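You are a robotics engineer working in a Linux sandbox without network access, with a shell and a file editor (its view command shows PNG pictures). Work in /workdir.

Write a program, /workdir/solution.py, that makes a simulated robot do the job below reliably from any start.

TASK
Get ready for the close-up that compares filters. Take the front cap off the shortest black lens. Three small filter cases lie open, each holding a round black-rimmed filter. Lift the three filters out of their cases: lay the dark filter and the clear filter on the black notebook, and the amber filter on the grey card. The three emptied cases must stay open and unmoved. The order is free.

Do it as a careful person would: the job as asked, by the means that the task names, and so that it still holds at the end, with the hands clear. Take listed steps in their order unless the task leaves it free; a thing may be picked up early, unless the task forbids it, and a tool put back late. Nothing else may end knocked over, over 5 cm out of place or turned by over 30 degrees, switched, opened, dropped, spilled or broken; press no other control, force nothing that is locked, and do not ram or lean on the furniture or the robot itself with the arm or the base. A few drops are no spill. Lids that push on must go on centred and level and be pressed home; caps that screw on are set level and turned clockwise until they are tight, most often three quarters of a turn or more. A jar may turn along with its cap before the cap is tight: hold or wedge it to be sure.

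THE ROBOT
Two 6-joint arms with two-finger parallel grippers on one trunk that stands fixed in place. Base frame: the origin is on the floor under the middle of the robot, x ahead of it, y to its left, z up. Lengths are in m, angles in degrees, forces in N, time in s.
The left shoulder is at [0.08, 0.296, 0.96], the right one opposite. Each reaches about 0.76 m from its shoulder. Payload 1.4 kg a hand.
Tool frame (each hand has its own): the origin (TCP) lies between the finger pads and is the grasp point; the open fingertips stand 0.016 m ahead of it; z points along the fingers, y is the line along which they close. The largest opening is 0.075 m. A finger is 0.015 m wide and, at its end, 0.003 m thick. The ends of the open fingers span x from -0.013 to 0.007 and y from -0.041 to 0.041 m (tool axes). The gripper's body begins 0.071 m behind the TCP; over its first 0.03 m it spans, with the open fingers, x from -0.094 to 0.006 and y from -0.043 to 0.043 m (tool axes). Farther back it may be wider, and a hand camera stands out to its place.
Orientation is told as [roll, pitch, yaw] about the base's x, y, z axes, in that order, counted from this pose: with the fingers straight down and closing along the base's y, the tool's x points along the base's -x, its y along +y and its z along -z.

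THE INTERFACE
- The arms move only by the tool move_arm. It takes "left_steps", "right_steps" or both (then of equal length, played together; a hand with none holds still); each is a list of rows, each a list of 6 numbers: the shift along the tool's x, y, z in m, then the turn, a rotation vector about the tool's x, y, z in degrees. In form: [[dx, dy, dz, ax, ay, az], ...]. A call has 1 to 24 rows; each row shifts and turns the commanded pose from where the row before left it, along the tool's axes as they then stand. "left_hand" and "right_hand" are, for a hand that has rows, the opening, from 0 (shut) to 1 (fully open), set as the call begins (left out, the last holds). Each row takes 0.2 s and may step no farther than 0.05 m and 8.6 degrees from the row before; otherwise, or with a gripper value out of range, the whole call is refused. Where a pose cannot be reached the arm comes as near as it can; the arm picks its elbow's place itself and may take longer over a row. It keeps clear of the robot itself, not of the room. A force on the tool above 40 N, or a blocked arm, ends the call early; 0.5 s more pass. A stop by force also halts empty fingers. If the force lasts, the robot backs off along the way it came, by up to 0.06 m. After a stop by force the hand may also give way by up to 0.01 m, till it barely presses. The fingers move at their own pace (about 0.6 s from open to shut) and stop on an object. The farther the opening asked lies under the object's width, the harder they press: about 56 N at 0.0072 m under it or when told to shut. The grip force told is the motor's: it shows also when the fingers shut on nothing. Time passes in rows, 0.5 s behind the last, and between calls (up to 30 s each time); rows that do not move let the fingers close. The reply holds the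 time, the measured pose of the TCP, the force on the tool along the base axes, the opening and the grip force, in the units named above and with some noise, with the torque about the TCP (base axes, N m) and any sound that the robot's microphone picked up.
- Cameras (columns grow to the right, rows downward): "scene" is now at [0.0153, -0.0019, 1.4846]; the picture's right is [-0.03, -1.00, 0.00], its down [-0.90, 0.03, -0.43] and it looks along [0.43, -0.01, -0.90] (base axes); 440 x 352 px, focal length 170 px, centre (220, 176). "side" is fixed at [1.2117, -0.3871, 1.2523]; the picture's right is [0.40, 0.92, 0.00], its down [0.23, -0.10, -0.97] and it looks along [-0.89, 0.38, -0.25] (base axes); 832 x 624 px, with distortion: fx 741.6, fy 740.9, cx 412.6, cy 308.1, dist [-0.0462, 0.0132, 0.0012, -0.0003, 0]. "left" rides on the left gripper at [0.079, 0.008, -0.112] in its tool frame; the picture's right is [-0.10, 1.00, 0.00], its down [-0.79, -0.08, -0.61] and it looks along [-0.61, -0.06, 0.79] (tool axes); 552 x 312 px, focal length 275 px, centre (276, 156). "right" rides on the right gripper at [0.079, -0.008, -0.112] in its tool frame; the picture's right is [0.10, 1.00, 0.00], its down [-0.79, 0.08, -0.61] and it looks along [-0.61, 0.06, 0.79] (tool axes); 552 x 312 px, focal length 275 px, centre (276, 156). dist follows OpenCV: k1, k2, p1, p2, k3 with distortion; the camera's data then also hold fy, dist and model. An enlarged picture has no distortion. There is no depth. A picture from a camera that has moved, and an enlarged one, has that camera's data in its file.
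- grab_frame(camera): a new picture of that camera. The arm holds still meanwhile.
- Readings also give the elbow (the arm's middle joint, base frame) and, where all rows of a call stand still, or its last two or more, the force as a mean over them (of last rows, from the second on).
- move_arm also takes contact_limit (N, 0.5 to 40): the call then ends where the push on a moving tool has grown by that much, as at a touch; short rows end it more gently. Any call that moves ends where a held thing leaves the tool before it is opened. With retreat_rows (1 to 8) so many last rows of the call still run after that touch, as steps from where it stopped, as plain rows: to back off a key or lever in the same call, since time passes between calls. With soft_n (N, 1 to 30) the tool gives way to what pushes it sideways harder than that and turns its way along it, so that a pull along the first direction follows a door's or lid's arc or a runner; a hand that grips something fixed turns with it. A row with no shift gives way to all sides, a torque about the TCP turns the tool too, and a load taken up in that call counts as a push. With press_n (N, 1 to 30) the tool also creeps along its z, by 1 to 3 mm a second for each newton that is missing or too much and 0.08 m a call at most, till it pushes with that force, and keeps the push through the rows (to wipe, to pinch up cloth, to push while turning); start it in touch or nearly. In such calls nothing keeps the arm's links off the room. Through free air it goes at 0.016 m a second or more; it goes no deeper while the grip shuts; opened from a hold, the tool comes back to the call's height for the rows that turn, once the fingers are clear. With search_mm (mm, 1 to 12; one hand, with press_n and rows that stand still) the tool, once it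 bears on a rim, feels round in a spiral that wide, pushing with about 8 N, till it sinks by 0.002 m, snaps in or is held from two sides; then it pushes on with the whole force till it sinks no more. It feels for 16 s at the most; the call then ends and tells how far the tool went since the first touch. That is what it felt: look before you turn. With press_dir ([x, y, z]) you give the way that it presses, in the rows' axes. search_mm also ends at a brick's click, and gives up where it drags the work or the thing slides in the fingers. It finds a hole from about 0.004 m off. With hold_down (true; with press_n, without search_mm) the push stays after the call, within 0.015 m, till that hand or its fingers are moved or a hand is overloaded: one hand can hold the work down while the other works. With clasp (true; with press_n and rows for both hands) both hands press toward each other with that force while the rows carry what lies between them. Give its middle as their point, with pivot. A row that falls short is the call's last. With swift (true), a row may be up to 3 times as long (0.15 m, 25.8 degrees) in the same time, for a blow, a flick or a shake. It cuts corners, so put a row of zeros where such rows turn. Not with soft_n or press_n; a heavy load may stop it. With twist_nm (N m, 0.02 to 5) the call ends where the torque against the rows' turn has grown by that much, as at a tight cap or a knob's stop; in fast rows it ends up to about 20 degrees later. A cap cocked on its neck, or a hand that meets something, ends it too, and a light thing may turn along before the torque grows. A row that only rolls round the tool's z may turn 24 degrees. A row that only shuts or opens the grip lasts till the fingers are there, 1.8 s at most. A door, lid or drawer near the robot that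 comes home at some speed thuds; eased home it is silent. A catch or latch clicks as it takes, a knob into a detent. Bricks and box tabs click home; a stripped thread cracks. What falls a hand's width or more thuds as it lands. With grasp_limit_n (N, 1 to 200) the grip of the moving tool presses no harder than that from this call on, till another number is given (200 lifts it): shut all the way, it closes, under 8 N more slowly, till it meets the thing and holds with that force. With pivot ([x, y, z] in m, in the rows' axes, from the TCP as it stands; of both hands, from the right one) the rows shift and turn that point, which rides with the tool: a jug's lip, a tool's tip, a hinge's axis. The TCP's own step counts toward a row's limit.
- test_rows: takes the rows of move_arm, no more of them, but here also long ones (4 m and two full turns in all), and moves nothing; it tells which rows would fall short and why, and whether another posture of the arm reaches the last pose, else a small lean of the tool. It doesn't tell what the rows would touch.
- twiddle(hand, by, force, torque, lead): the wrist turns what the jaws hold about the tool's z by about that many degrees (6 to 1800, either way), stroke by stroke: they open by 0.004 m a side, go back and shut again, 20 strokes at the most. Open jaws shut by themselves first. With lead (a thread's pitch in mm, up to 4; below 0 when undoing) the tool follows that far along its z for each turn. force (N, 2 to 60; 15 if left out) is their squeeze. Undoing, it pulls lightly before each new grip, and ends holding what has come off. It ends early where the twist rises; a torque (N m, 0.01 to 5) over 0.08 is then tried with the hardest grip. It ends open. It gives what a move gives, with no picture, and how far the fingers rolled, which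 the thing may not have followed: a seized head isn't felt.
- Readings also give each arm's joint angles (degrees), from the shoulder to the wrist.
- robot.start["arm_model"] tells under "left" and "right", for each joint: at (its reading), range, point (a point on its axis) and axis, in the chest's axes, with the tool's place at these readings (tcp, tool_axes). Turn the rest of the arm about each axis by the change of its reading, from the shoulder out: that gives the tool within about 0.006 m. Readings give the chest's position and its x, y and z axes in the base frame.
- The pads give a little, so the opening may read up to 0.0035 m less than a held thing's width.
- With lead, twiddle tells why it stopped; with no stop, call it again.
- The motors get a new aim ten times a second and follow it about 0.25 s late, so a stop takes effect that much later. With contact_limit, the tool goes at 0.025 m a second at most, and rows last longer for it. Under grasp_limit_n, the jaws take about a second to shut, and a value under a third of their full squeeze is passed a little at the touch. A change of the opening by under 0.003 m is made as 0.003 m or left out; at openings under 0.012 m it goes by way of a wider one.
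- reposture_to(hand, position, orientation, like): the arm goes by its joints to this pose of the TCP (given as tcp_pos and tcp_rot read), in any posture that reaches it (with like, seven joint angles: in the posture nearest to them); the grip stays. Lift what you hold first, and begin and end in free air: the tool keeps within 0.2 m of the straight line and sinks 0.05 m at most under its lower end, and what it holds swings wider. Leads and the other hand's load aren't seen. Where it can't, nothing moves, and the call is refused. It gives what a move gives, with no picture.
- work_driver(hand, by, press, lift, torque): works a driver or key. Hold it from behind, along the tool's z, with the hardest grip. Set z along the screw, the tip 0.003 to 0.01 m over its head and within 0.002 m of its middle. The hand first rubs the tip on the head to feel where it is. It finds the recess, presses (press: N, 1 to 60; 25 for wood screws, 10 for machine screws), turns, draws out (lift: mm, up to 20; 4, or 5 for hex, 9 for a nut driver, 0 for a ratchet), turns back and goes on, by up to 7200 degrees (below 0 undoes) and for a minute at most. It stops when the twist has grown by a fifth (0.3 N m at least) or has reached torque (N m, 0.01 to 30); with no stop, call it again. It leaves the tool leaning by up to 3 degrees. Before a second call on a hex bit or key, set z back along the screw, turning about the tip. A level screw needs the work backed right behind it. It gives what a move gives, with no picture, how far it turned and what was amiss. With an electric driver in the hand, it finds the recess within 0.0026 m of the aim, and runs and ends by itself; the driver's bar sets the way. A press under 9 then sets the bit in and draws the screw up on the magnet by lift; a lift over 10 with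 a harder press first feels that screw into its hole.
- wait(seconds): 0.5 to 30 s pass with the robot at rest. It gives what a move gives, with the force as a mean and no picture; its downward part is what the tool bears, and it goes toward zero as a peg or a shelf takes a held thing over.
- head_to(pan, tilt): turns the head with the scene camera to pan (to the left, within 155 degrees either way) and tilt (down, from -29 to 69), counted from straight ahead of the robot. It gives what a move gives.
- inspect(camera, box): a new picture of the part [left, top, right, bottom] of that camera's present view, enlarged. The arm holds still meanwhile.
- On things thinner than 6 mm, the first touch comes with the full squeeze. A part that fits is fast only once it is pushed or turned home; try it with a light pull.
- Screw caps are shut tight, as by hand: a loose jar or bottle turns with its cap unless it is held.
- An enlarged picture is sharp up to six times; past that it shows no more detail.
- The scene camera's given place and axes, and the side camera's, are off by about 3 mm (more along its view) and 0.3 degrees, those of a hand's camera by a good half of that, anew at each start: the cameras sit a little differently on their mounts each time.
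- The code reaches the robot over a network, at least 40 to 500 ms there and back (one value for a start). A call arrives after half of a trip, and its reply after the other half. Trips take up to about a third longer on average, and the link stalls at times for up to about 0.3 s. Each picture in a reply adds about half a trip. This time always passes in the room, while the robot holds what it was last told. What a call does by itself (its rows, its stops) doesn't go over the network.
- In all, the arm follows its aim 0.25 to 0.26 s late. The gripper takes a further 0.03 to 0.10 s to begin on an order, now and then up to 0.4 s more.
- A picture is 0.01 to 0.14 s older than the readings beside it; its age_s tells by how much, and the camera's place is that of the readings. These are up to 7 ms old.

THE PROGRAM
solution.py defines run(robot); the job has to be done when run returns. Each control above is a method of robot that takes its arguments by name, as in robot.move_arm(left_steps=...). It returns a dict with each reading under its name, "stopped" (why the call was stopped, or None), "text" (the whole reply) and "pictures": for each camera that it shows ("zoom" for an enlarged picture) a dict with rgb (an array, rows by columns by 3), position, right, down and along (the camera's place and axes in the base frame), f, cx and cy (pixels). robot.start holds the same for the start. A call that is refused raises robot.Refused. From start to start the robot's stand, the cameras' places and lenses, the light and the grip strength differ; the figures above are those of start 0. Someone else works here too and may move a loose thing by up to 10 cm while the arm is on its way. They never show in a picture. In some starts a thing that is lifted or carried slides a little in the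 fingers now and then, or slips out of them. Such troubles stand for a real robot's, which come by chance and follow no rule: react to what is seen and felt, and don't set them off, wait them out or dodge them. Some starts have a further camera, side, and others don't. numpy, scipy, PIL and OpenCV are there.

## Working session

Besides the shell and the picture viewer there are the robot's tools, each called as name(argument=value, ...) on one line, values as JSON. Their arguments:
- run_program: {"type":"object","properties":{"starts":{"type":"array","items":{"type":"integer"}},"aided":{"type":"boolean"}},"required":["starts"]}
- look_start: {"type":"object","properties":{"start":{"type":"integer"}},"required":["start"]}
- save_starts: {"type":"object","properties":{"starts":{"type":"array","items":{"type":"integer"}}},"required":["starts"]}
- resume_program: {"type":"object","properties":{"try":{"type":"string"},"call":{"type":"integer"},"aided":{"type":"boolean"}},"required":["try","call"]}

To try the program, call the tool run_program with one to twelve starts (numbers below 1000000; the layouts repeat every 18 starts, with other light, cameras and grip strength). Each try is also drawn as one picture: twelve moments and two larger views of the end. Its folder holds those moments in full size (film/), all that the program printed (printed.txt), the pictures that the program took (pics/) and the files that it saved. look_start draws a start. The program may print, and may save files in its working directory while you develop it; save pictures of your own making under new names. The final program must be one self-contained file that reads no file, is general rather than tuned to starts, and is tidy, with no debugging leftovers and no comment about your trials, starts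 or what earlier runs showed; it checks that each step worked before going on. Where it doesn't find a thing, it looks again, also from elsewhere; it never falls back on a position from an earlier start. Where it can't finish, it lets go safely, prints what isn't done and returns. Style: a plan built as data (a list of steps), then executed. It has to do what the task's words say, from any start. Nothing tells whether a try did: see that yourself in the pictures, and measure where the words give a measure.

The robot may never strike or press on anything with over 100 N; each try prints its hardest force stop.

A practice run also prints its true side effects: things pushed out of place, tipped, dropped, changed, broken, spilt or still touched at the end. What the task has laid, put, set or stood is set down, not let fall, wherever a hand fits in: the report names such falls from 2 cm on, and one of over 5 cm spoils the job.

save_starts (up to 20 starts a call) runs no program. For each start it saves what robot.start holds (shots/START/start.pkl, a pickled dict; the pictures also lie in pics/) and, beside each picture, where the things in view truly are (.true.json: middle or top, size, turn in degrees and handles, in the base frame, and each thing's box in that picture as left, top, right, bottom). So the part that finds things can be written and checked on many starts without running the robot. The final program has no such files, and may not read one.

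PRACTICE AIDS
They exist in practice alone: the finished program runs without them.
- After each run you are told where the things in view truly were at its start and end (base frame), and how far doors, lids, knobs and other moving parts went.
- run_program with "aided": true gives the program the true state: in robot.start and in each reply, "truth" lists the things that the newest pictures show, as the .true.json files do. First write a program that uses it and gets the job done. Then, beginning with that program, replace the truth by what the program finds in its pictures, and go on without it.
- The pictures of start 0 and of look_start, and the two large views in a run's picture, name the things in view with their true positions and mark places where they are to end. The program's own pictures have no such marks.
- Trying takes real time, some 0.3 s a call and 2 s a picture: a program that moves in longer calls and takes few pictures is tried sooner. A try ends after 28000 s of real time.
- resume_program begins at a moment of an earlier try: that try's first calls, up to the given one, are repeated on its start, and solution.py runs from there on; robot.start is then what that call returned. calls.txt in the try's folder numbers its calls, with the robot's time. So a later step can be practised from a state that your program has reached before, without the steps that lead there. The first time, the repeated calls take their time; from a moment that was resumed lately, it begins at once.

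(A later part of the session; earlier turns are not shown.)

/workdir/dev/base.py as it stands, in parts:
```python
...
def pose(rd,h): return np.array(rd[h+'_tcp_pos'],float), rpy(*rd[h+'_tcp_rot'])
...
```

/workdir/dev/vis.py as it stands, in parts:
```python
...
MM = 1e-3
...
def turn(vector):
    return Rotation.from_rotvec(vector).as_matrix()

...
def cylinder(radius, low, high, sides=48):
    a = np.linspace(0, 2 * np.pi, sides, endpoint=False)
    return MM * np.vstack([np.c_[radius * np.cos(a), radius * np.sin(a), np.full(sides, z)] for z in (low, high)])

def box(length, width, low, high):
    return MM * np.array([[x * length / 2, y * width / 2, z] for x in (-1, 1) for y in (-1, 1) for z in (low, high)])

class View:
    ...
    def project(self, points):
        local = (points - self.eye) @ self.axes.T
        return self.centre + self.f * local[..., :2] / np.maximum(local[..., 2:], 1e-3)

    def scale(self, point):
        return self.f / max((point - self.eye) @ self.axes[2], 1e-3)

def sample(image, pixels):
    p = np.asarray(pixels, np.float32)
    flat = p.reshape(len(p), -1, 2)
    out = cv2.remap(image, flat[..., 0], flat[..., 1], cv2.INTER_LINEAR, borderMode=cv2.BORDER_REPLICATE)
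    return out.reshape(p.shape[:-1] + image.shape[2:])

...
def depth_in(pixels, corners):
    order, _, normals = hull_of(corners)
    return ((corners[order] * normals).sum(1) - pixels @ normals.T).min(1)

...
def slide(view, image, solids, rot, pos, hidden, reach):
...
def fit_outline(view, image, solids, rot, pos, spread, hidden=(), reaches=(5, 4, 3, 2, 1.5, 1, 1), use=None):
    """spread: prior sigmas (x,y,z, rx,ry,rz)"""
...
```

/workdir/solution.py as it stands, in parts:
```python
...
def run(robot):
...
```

View /tmp/a.png

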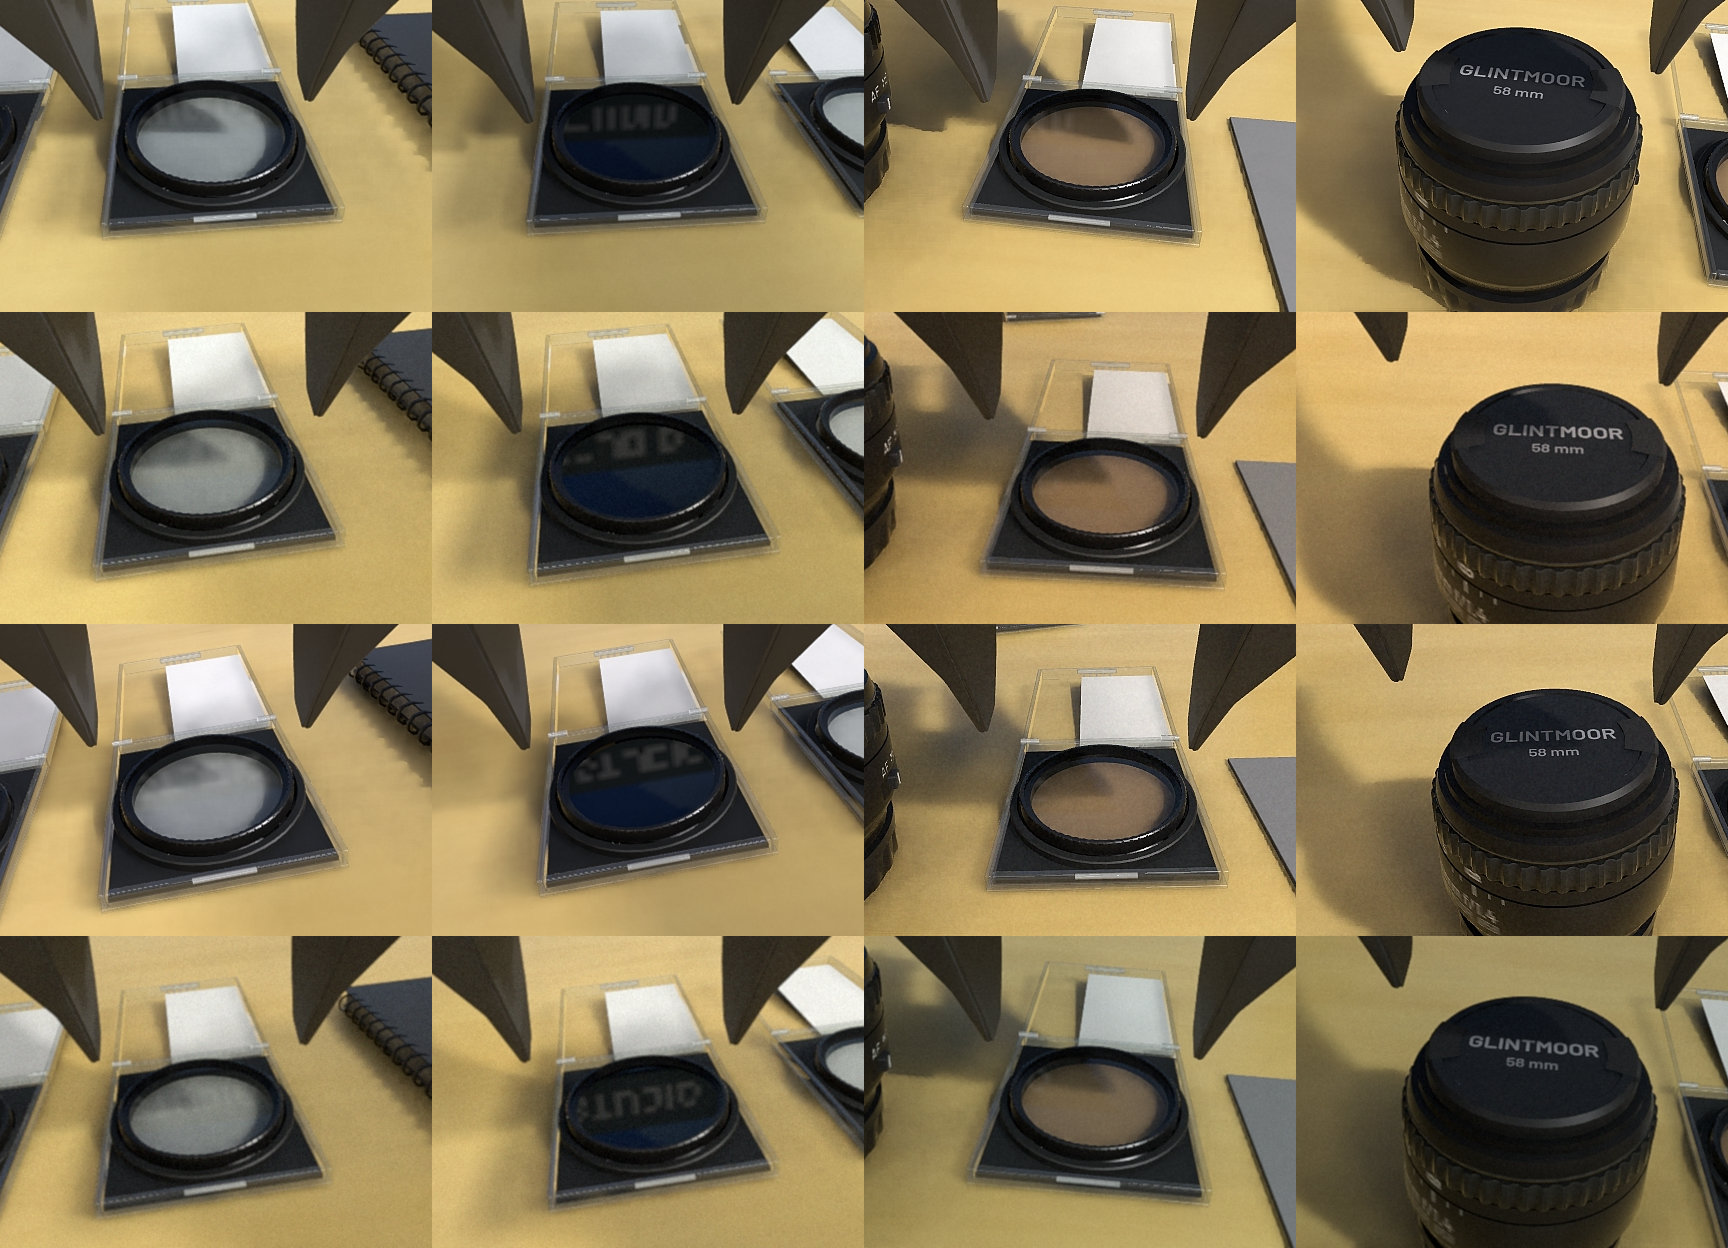

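View /tmp/b.png

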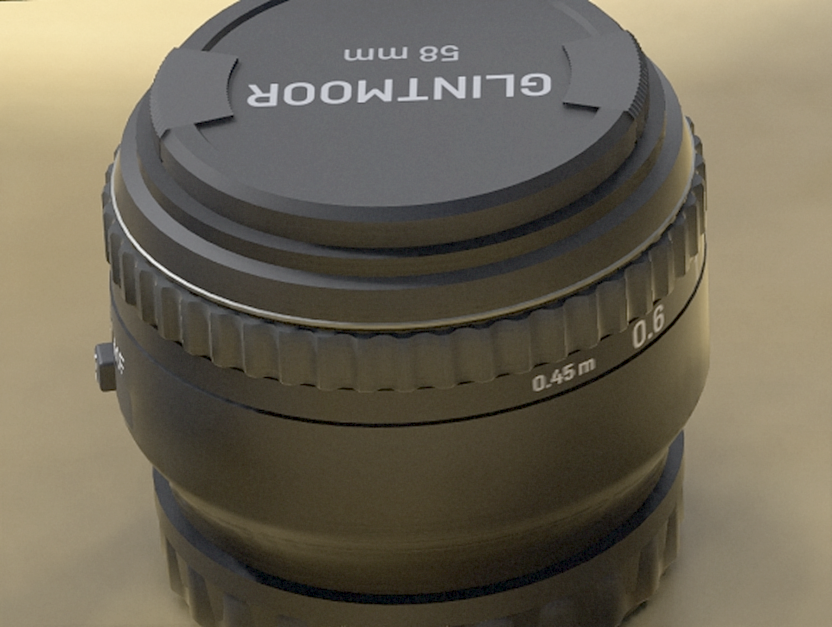

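```bash
cd /workdir; cat > dev/shape.py <<'E'
import sys,time;sys.path.insert(0,'dev')
from base import pickle,pose,rpy
from vis import *
from scipy.optimize import least_squares
np.set_printoptions(suppress=True,linewidth=200)
def load(tags,starts=(1,2,4,5,11)):
    out=[]
    for s in starts:
        for t,r,c in pickle.load(open(f'runs/006_start{s}/log.pkl','rb')):
            if t in tags: out.append((s,t,r['pictures']['zoom'],r['P']))
    return out
def signal(v,pos,kb=0.3):
    img=v.rgb[...,0]-kb*v.rgb[...,2]; k=int(round(1.0*MM*v.scale(pos)))|1
    return cv2.morphologyEx(img,cv2.MORPH_OPEN,np.ones((k,k),np.uint8))
def joint(items,shape,th,sig,spread,use=None,rounds=3,sigfn=signal):
    """items: list of [view,rot,pos]"""
    th=np.array(th,float); th0=th.copy()
    for it in range(rounds):
        E=[]
        for I in items:
            v,r,p=I[:3]; r,p,sup=fit_outline(v,sigfn(v,p),shape(th),r,p,spread,use=use,reaches=(3,2,1.5,1,1)); I[1:3]=r,p
            pts,n,off,w,e=fit_outline.last; E.append((e[w>.3],sup))
        def res_i(th,d,i):
            v,r,p=items[i][:3]; r=turn(d[3:]*.01)@r; p=p+d[:3]*MM
            return np.r_[np.max([depth_in(E[i][0],v.project(s@r.T+p)) for s in shape(th)],0)/v.scale(p)/MM,d*0.01]
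        k=len(th); n=len(items)
        f=lambda x:np.concatenate([res_i(x[:k],x[k+6*i:k+6*i+6],i) for i in range(n)]+[(x[:k]-th0)/np.array(sig)*0.3])
        Sp=np.zeros((len(f(np.r_[th,np.zeros(6*n)])),k+6*n)); Sp[:,:k]=1; a=0
        for i in range(n): m=len(E[i][0])+6; Sp[a:a+m,k+6*i:k+6*i+6]=1; a+=m
        s=least_squares(f,np.r_[th,np.zeros(6*n)+1e-3],jac_sparsity=Sp,loss='cauchy',f_scale=0.25,max_nfev=25,diff_step=None,tr_options={'atol':1e-10,'btol':1e-10})
        th=s.x[:k]
        for i,I in enumerate(items): d=s.x[k+6*i:k+6*i+6]; I[1]=turn(d[3:]*.01)@I[1]; I[2]=I[2]+d[:3]*MM
        print(np.round(th,2),'mad',np.round(np.median(np.abs(s.fun)),3),'support',np.round(np.mean([e[1] for e in E]),2))
    return th
E
cat > /tmp/t2.py <<'E'
exec(open('dev/shape.py').read())
spread=np.r_[.01,.01,.01,.06,.06,.1]
def case(t): return [box(t[0],t[1],t[2],3),cylinder(t[3],3,t[4]),cylinder(30.2,5,t[5])]
use=lambda p:~((p[:,0]<-.036)&(np.abs(p[:,1])<.012))
D=load(('clear','dark','amber')); items=[]
th=[74.4,67.6,1.5,34.1,6,10]
for s,t,pic,P in D:
    v=View(pic); img=signal(v,P); p=slide(v,img,case(th),np.eye(3),P,(),.025)
    r,p,sup=fit_outline(v,img,case(th),np.eye(3),p,spread,use=use); items.append([v,r,p])
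th=joint(items,case,th,[.3,.01,1,1,1,1],spread,use)
for (s,t,pic,P),(v,r,p) in zip(D,items): print(s,t,np.round((p-P)*1000,1),np.round(np.degrees(Rotation.from_matrix(r).as_rotvec()),1))
pickle.dump([(d[2],i[1],i[2]) for d,i in zip(D,items)],open('/tmp/casefits.pkl','wb'))
def lens(t): return [cylinder(33.5,0,14),np.vstack([cylinder(t[0],t[1],44),cylinder(31,14,15)]),cylinder(t[2],44.5,t[3]),cylinder(t[4],53,t[5]),cylinder(t[6],59,63),np.vstack([cylinder(30,63,t[7]),cylinder(t[8],68,69)])]
D=load(('lens',)); items=[]
th=[36.3,22,36.8,53,35.3,58.5,32.5,67.5,28.5]
for s,t,pic,P in D:
    v=View(pic); img=signal(v,P); p=slide(v,img,lens(th),np.eye(3),P,(),.025)
    r,p,sup=fit_outline(v,img,lens(th),np.eye(3),p,spread); items.append([v,r,p])
th=joint(items,lens,th,[1,2,.1,1,1,1,1,1,1],spread)
for (s,t,pic,P),(v,r,p) in zip(D,items): print(s,t,np.round((p+r@[0,0,.069]-P-[0,0,.069])*1000,1),np.round(np.degrees(Rotation.from_matrix(r).as_rotvec()),1))
E
time python3 /tmp/t2.py
```

```text
[75.48 67.6   1.88 34.35  6.03 10.31] mad 0.045 support 0.85
[75.62 67.6   1.88 34.41  5.93 10.32] mad 0.042 support 0.86
[75.63 67.6   1.84 34.43  5.89 10.32] mad 0.043 support 0.86
1 clear [13.1 -1.1  7.3] [ 2.1 -3.7  0.3]
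1 clear [10.7 -2.9  5. ] [ 2.1 -3.8  0.3]
1 dark [11.7  1.5  5.4] [ 3.4 -3.   0.1]
1 dark [ 9.7 -0.9  3.8] [ 3.3 -3.1  0. ]
1 amber [11.8 -2.3  2. ] [-0.7 -1.8 -1.6]
1 amber [10.3 -0.8  1.3] [-0.8 -1.9 -1.7]
2 clear [3.9 1.5 1.1] [-0.9 -0.5  2.2]
2 clear [2.9 0.2 1.7] [-0.9 -0.5  2.1]
2 dark [ 4.5 -0.1  1. ] [-0.5 -0.5  1.9]
2 dark [ 3.6 -1.5  1.4] [-0.5 -0.5  1.8]
2 amber [ -2.2  -6.6 -11.6] [-1.8  3.2  2.2]
2 amber [-0.5 -6.1 -8.4] [-1.8  3.3  2.1]
4 clear [ 4.8 -3.4 -5.3] [-4.4  0.8  1.9]
4 clear [ 4.5 -1.6 -4.2] [-4.5  0.7  1.8]
4 dark [ 7.4 -4.4 -3.7] [-4.4 -0.2  1.5]
4 dark [ 6.5 -2.7 -2.9] [-4.4 -0.2  1.6]
4 amber [  1.4  -5.5 -11. ] [-4.1  3.2  4.7]
4 amber [ 2.2 -6.1 -8.6] [-4.6  1.2  5.3]
5 clear [  3.8   1.4 -14.3] [-1.8  3.7  1.8]
5 clear [  4.7   1.5 -10.9] [-1.9  3.7  1.7]
5 dark [  5.1  -5.2 -13.6] [-2.3  3.3  1.6]
5 dark [  5.6  -4.7 -10.6] [-2.4  3.3  1.5]
5 amber [ 6.1  0.6 -6.9] [1.1 1.2 1.9]
5 amber [ 6.  -1.6 -5.2] [0.9 1.2 1.7]
11 clear [ 1.4  2.3 -7. ] [-1.5  2.1  1.5]
11 clear [ 1.8  2.2 -4.7] [-1.6  2.1  1.5]
11 dark [ 2.8 -2.9 -6.8] [-1.8  1.8  1.3]
11 dark [ 3.1 -2.6 -4.7] [-1.8  1.8  1.3]
11 amber [6.4 2.2 4. ] [ 0.8 -2.2  0.2]
11 amber [4.7 1.2 3.3] [ 0.8 -2.2  0.3]
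[36.57 22.76 36.85 53.56 34.33 59.89 32.38 66.91 27.52] mad 0.064 support 0.61
[36.61 22.87 36.86 53.56 34.36 59.76 32.4  66.84 27.44] mad 0.065 support 0.63
[36.59 22.95 36.86 53.6  34.31 59.86 32.32 66.85 27.46] mad 0.06 support 0.63
1 lens [5.8 1.6 5.5] [ 0.4 -7.8 -1.3]
1 lens [7.5 1.1 5.3] [ 0.1 -0.8 -0. ]
2 lens [ -0.7 -12.   -6.4] [-2.5  5.1  3.4]
2 lens [  2.  -10.1  -3.6] [-2.5  5.7  2.9]
4 lens [ 1.4 -7.7 -5.9] [-4.6  2.9 -1.6]
4 lens [ 4.1 -8.7 -4.3] [-5.1  4.1 -1.9]
5 lens [ 1.8 -1.3 -3.4] [ 0.6  2.7 -3.7]
5 lens [ 3.3 -2.8 -2.1] [0.8 3.3 0.6]
11 lens [1.6 4.1 7.3] [ 1.4 -1.   2. ]
11 lens [1.4 2.8 6.3] [ 1.4 -0.5  2.1]
real	0m26.277s
user	0m26.146s
sys	0m0.308s
```

```bash
cd /workdir; cat > /tmp/t3.py <<'E'
exec(open('dev/shape.py').read())
def finger(t,w):
    a=np.array([[6,0,15.8],[t[0],0,t[1]],[t[2],0,-10],[6,0,-10],[6,t[3],15.8],[6,t[4],-10]])+[0,w/2+t[5],0]
    return [a*MM,a*[1,-1,1]*MM]
items=[]
def add(run,tags):
    last=None
    for t,r,c in pickle.load(open(run+'/log.pkl','rb')):
        if 'left_tcp_pos' in r: last=r
        if t in tags:
            pic=r['pictures']['zoom']; h='left' if pic['position'][1]>0 else 'right'
            p,R=pose(last,h); items.append((run[-6:]+h,View(pic),R,p,last[h+'_gripper_width']*1000))
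add('runs/005_start0',('fz',))
for s in(1,2,4,5,11): add(f'runs/006_start{s}',('clear','dark','amber','lens'))
th=np.array([-2,16,-12,2.3,7,0.])
use=lambda p:p[:,2]>-0.002
keys=sorted({i[0] for i in items}); off={k:np.zeros(3) for k in keys}
spread=np.r_[.004,.004,.004,1e-4,1e-4,1e-4]
for it in range(4):
    E=[]
    for k,v,R,p,w in items:
        c=p+R@[.006,0,.016]; S=[s-[.006,0,.016] for s in finger(th,w)]
        img=v.rgb[...,0]-0.3*v.rgb[...,2]
        c0=c+R@off[k] if it else slide(v,img,[np.where(s[:,2:]<-.02,s*.6+s[0]*.4,s) for s in S],R,c,(),.005)
        r,q,sup=fit_outline(v,img,S,R,c0,spread,use=lambda p:p[:,2]>-.016,reaches=(2,1.5,1,1))
        pts,n,o,ww,e=fit_outline.last; E.append((e[ww>.3],R.T@(q-c),sup))
    if it==0:
        for k in keys: off[k]=np.median([e[1] for e,i in zip(E,items) if i[0]==k],0)
    def f(x):
        o=dict(zip(keys,x[6:].reshape(-1,3)*MM))
        return np.concatenate([np.max([depth_in(e[0],v.project((s+o[k])@R.T+p)) for s in finger(x[:6],w)],0)/v.scale(p)/MM for e,(k,v,R,p,w) in zip(E,items)]+[x[6:]*.02])
    s=least_squares(f,np.r_[th,np.concatenate([off[k] for k in keys])/MM],loss='cauchy',f_scale=.2,max_nfev=12)
    th=s.x[:6]; off=dict(zip(keys,s.x[6:].reshape(-1,3)*MM)); print(np.round(th,2),np.median(np.abs(s.fun)))
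for k in keys: print(k,np.round(off[k]*1000,1),'sd',np.round(np.std([e[1] for e,i in zip(E,items) if i[0]==k],0)*1000,2),np.round([e[2] for e,i in zip(E,items) if i[0]==k],1))
print(np.mean(list(off.values()),0))
ims=[]
for k,v,R,p,w in items[0:8:2]:
    im=v.rgb[...,::-1].astype(np.uint8).copy()
    for s in finger(th,w): cv2.polylines(im,[np.round(cv2.convexHull(v.project((s+off[k])@R.T+p).astype(np.float32))*8).astype(np.int32)],True,(0,0,255),1,cv2.LINE_AA,3)
    ims.append(im[::-1,::-1])
cv2.imwrite('/tmp/a.png',np.vstack([np.hstack(ims[:2]),np.hstack(ims[2:])]))
E
time python3 /tmp/t3.py
```

```text
[ -4.54  16.07 -29.17   2.71   7.32   0.03] 0.07309580062606938
[ -4.98  15.98 -27.79   2.76   7.36   0.03] 0.07382960718703709
[ -4.89  16.02 -27.97   2.78   7.35   0.02] 0.0749372043272844
[ -4.93  15.9  -27.83   2.76   7.38   0.03] 0.0754221787435971
start0left [-2.2  1.3 -0.1] sd [0.06 0.07 0.14] [0.9 1.  0.9 1. ]
start0right [-0.2  0.9 -0.4] sd [0.12 0.06 0.05] [0.6 0.7 0.8 1. ]
start1left [-3.4 -1.4  1.5] sd [0.13 0.27 0.1 ] [0.8 0.8 0.9 0.7]
start1right [-4.4 -0.2  2.8] sd [0.04 0.08 0.16] [0.8 0.6 0.9 1. ]
start2left [-0.4  0.5 -3.6] sd [0.17 0.17 0.06] [0.9 1.  0.9 0.9]
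start2right [-0.2 -0.  -2.2] sd [0.11 0.22 0.02] [0.9 0.7 1.  0.9]
start4left [-1.5  0.6  0.2] sd [0.15 0.06 0.05] [0.9 1.  0.9 0.9]
start4right [-0.9  0.  -0.9] sd [0.11 0.14 0.13] [1.  0.8 1.  1. ]
start5left [-2.   0.1  0.8] sd [0.09 0.09 0.09] [0.9 1.  1.  0.9]
start5right [-2.2  0.3  1. ] sd [0.11 0.24 0.25] [0.9 0.7 1.  1. ]
tart11left [-0.6  0.9 -2. ] sd [0.17 0.1  0.06] [0.9 1.  0.9 0.9]
tart11right [ 0.2  0.6 -1.5] sd [0.17 0.09 0.03] [0.7 0.6 0.9 0.9]
[-0.00148588  0.00029669 -0.00036696]
real	0m14.973s
user	0m17.863s
sys	0m0.355s
```

View /tmp/a.png

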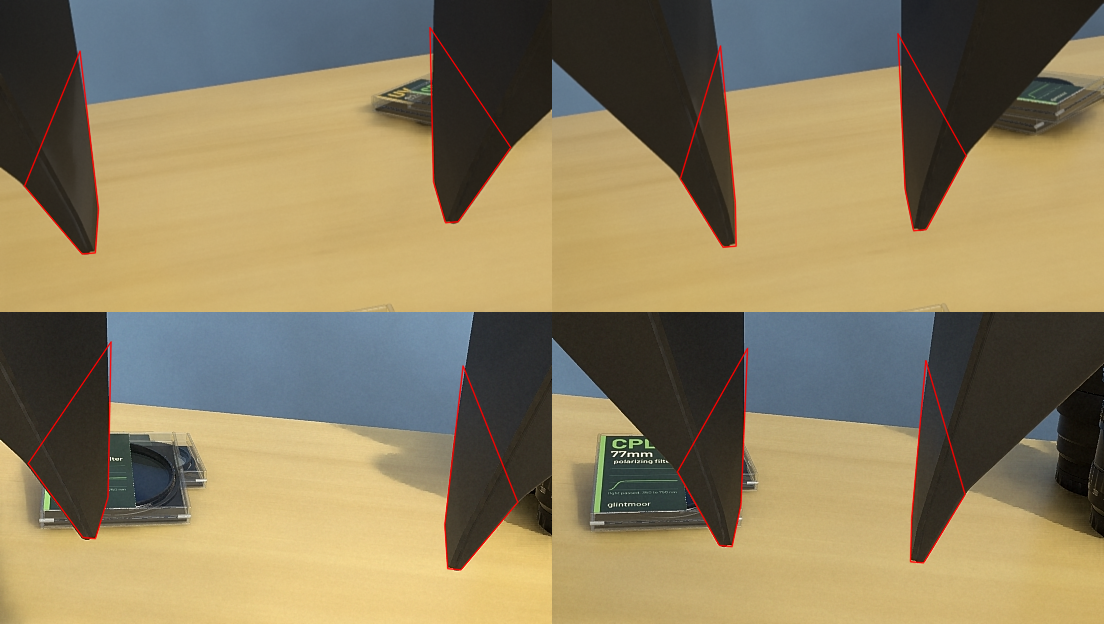

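```bash
cd /workdir; cat > /tmp/t4.py <<'E'
exec(open('dev/shape.py').read())
out=[]
for s in(1,2,4,11):
    L=pickle.load(open(f'runs/006_start{s}/log.pkl','rb'))
    V=[View(r['pictures']['zoom']) for t,r,c in L if t=='tile']
    xs=np.arange(.80,.32,-.001); ys=np.arange(.62,-.62,-.001)
    G=np.stack([*np.meshgrid(xs,ys,indexing='ij'),np.full((len(xs),len(ys)),.9)],-1)
    best=np.zeros(G.shape[:2]); im=np.zeros(G.shape)
    for v in V:
        uv=v.project(G); m=np.minimum(uv,v.size-1-uv).min(-1); k=m>best; im[k]=sample(v.rgb,uv)[k]; best=np.maximum(best,m)
    out.append(im[50:,:,::-1]); print([v.f for v in V])
cv2.imwrite('/tmp/a.png',np.vstack(out[:3]))
E
python3 /tmp/t4.py
```

```text
[724.3, 819.9, 724.3]
[720.5, 827.5, 720.5]
[722.8, 828.1, 722.8]
[725.2, 818.8, 725.2][ WARN:0@1.888] global loadsave.cpp:1063 imwrite_ Unsupported depth image for selected encoder is fallbacked to CV_8U.
```

View /tmp/a.png

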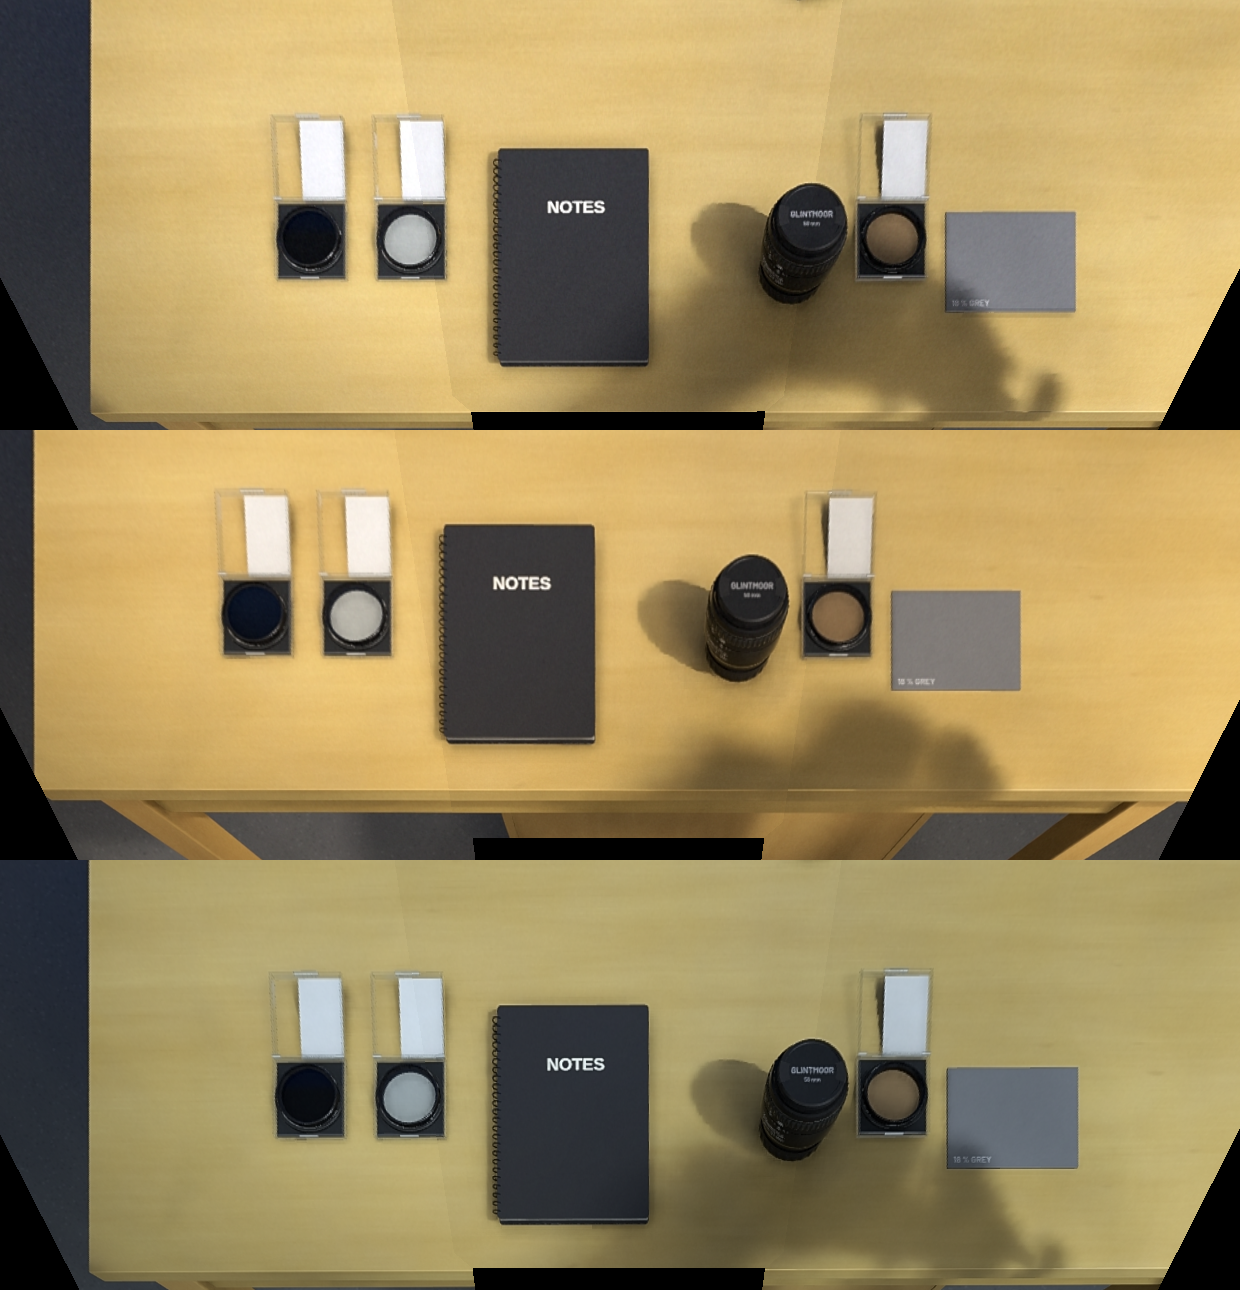

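```bash
cd /workdir; cat > /tmp/t5.py <<'E'
exec(open('dev/shape.py').read())
CASE=[box(75.6,67.6,1.85,3),cylinder(34.4,3,5.9),cylinder(30.2,5,10.3)]
use=lambda p:~((p[:,0]<-.036)&(np.abs(p[:,1])<.012))
P=np.array([.51,.26,.9])
for t,r,c in pickle.load(open('runs/005_start0/log.pkl','rb')):
    if 'left_tcp_pos' in r: last=r
    if t=='small':
        v=View(r['pictures']['zoom']); img=signal(v,P); p=slide(v,img,CASE,np.eye(3),P,(),.025)
        R,p,sup=fit_outline(v,img,CASE,np.eye(3),p,np.r_[.01,.01,.01,.06,.06,.1],use=use)
        print(last['left_tcp_pos'],np.round((p-P)*1000,1),np.round(np.degrees(Rotation.from_matrix(R).as_rotvec()),1),round(sup,2))
print(r.keys())
for t,r,c in pickle.load(open('runs/005_start0/log.pkl','rb')):
    if t=='small' or t=='fg': k=r
print(k.keys(),k['text'])
E
python3 /tmp/t5.py
```

```text
[0.5, 0.2615, 0.9515] [ 8.  -2.9  4.1] [-3.8 -2.4  3.2] 0.86
[0.4996, 0.2641, 0.9495] [8.2 0.  4.1] [-3.8 -2.5  3.4] 0.88
[0.4991, 0.2605, 0.9493] [ 7.4 -2.5  4. ] [-3.7 -2.4  3.3] 0.83
[0.499, 0.2592, 0.9489] [ 7.5 -2.5  3.9] [-3.8 -2.4  3.3] 0.94
[0.4989, 0.257, 0.9487] [ 7.4 -2.6  3.8] [-3.7 -2.4  3.3] 0.89
[0.4989, 0.2589, 0.9489] [ 7.7 -0.7  3.9] [-3.7 -2.4  3.5] 0.89
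[0.5052, 0.2587, 0.9474] [ 7.6 -0.7  3.6] [-3.7 -2.4  3.5] 0.93
[0.5007, 0.2592, 0.9423] [ 7.4 -0.3  4.1] [-3.7 -2.5  3.5] 0.92
[0.4987, 0.2595, 0.9406] [7.4 0.1 4.3] [-3.8 -2.6  3.5] 0.92
[0.4957, 0.2596, 0.9405] [7.3 0.2 4.5] [-3.7 -2.6  3.6] 0.92
[0.4981, 0.2597, 0.9434] [ 7.5 -0.4  4.1] [-3.8 -2.5  3.5] 0.9
[0.4996, 0.2593, 0.9486] [ 7.5 -0.7  4.2] [-3.6 -2.4  3.4] 0.88
[0.4994, 0.2592, 0.9461] [ 7.4 -1.1  4. ] [-3.7 -2.5  3.5] 0.93
[0.4994, 0.2595, 0.9445] [ 7.4 -0.6  4. ] [-3.7 -2.5  3.5] 0.94
[0.4999, 0.2593, 0.9436] [ 7.6 -0.6  4.1] [-3.7 -2.5  3.4] 0.92
[0.4992, 0.2594, 0.9434] [ 7.2 -0.5  4.2] [-3.8 -2.5  3.5] 0.94
dict_keys(['stopped', 'text', 'time_s', 'left_tcp_pos', 'left_tcp_rot', 'left_ft_force', 'left_mean force', 'left_ft_torque', 'left_gripper_width', 'left_finger_force', 'left_joint angles', 'left_elbow', 'right_tcp_pos', 'right_tcp_rot', 'right_ft_force', 'right_mean force', 'right_ft_torque', 'right_gripper_width', 'right_finger_force', 'right_joint angles', 'right_elbow', "left joints allow a turn about the tool's z of", 'chest position', 'chest axes', 'head pan, tilt', 'pictures'])
dict_keys(['stopped', 'text', '2.51 times; it has an f, cx and cy of its own', 'pictures']) 2.51 times; it has an f, cx and cy of its own
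```

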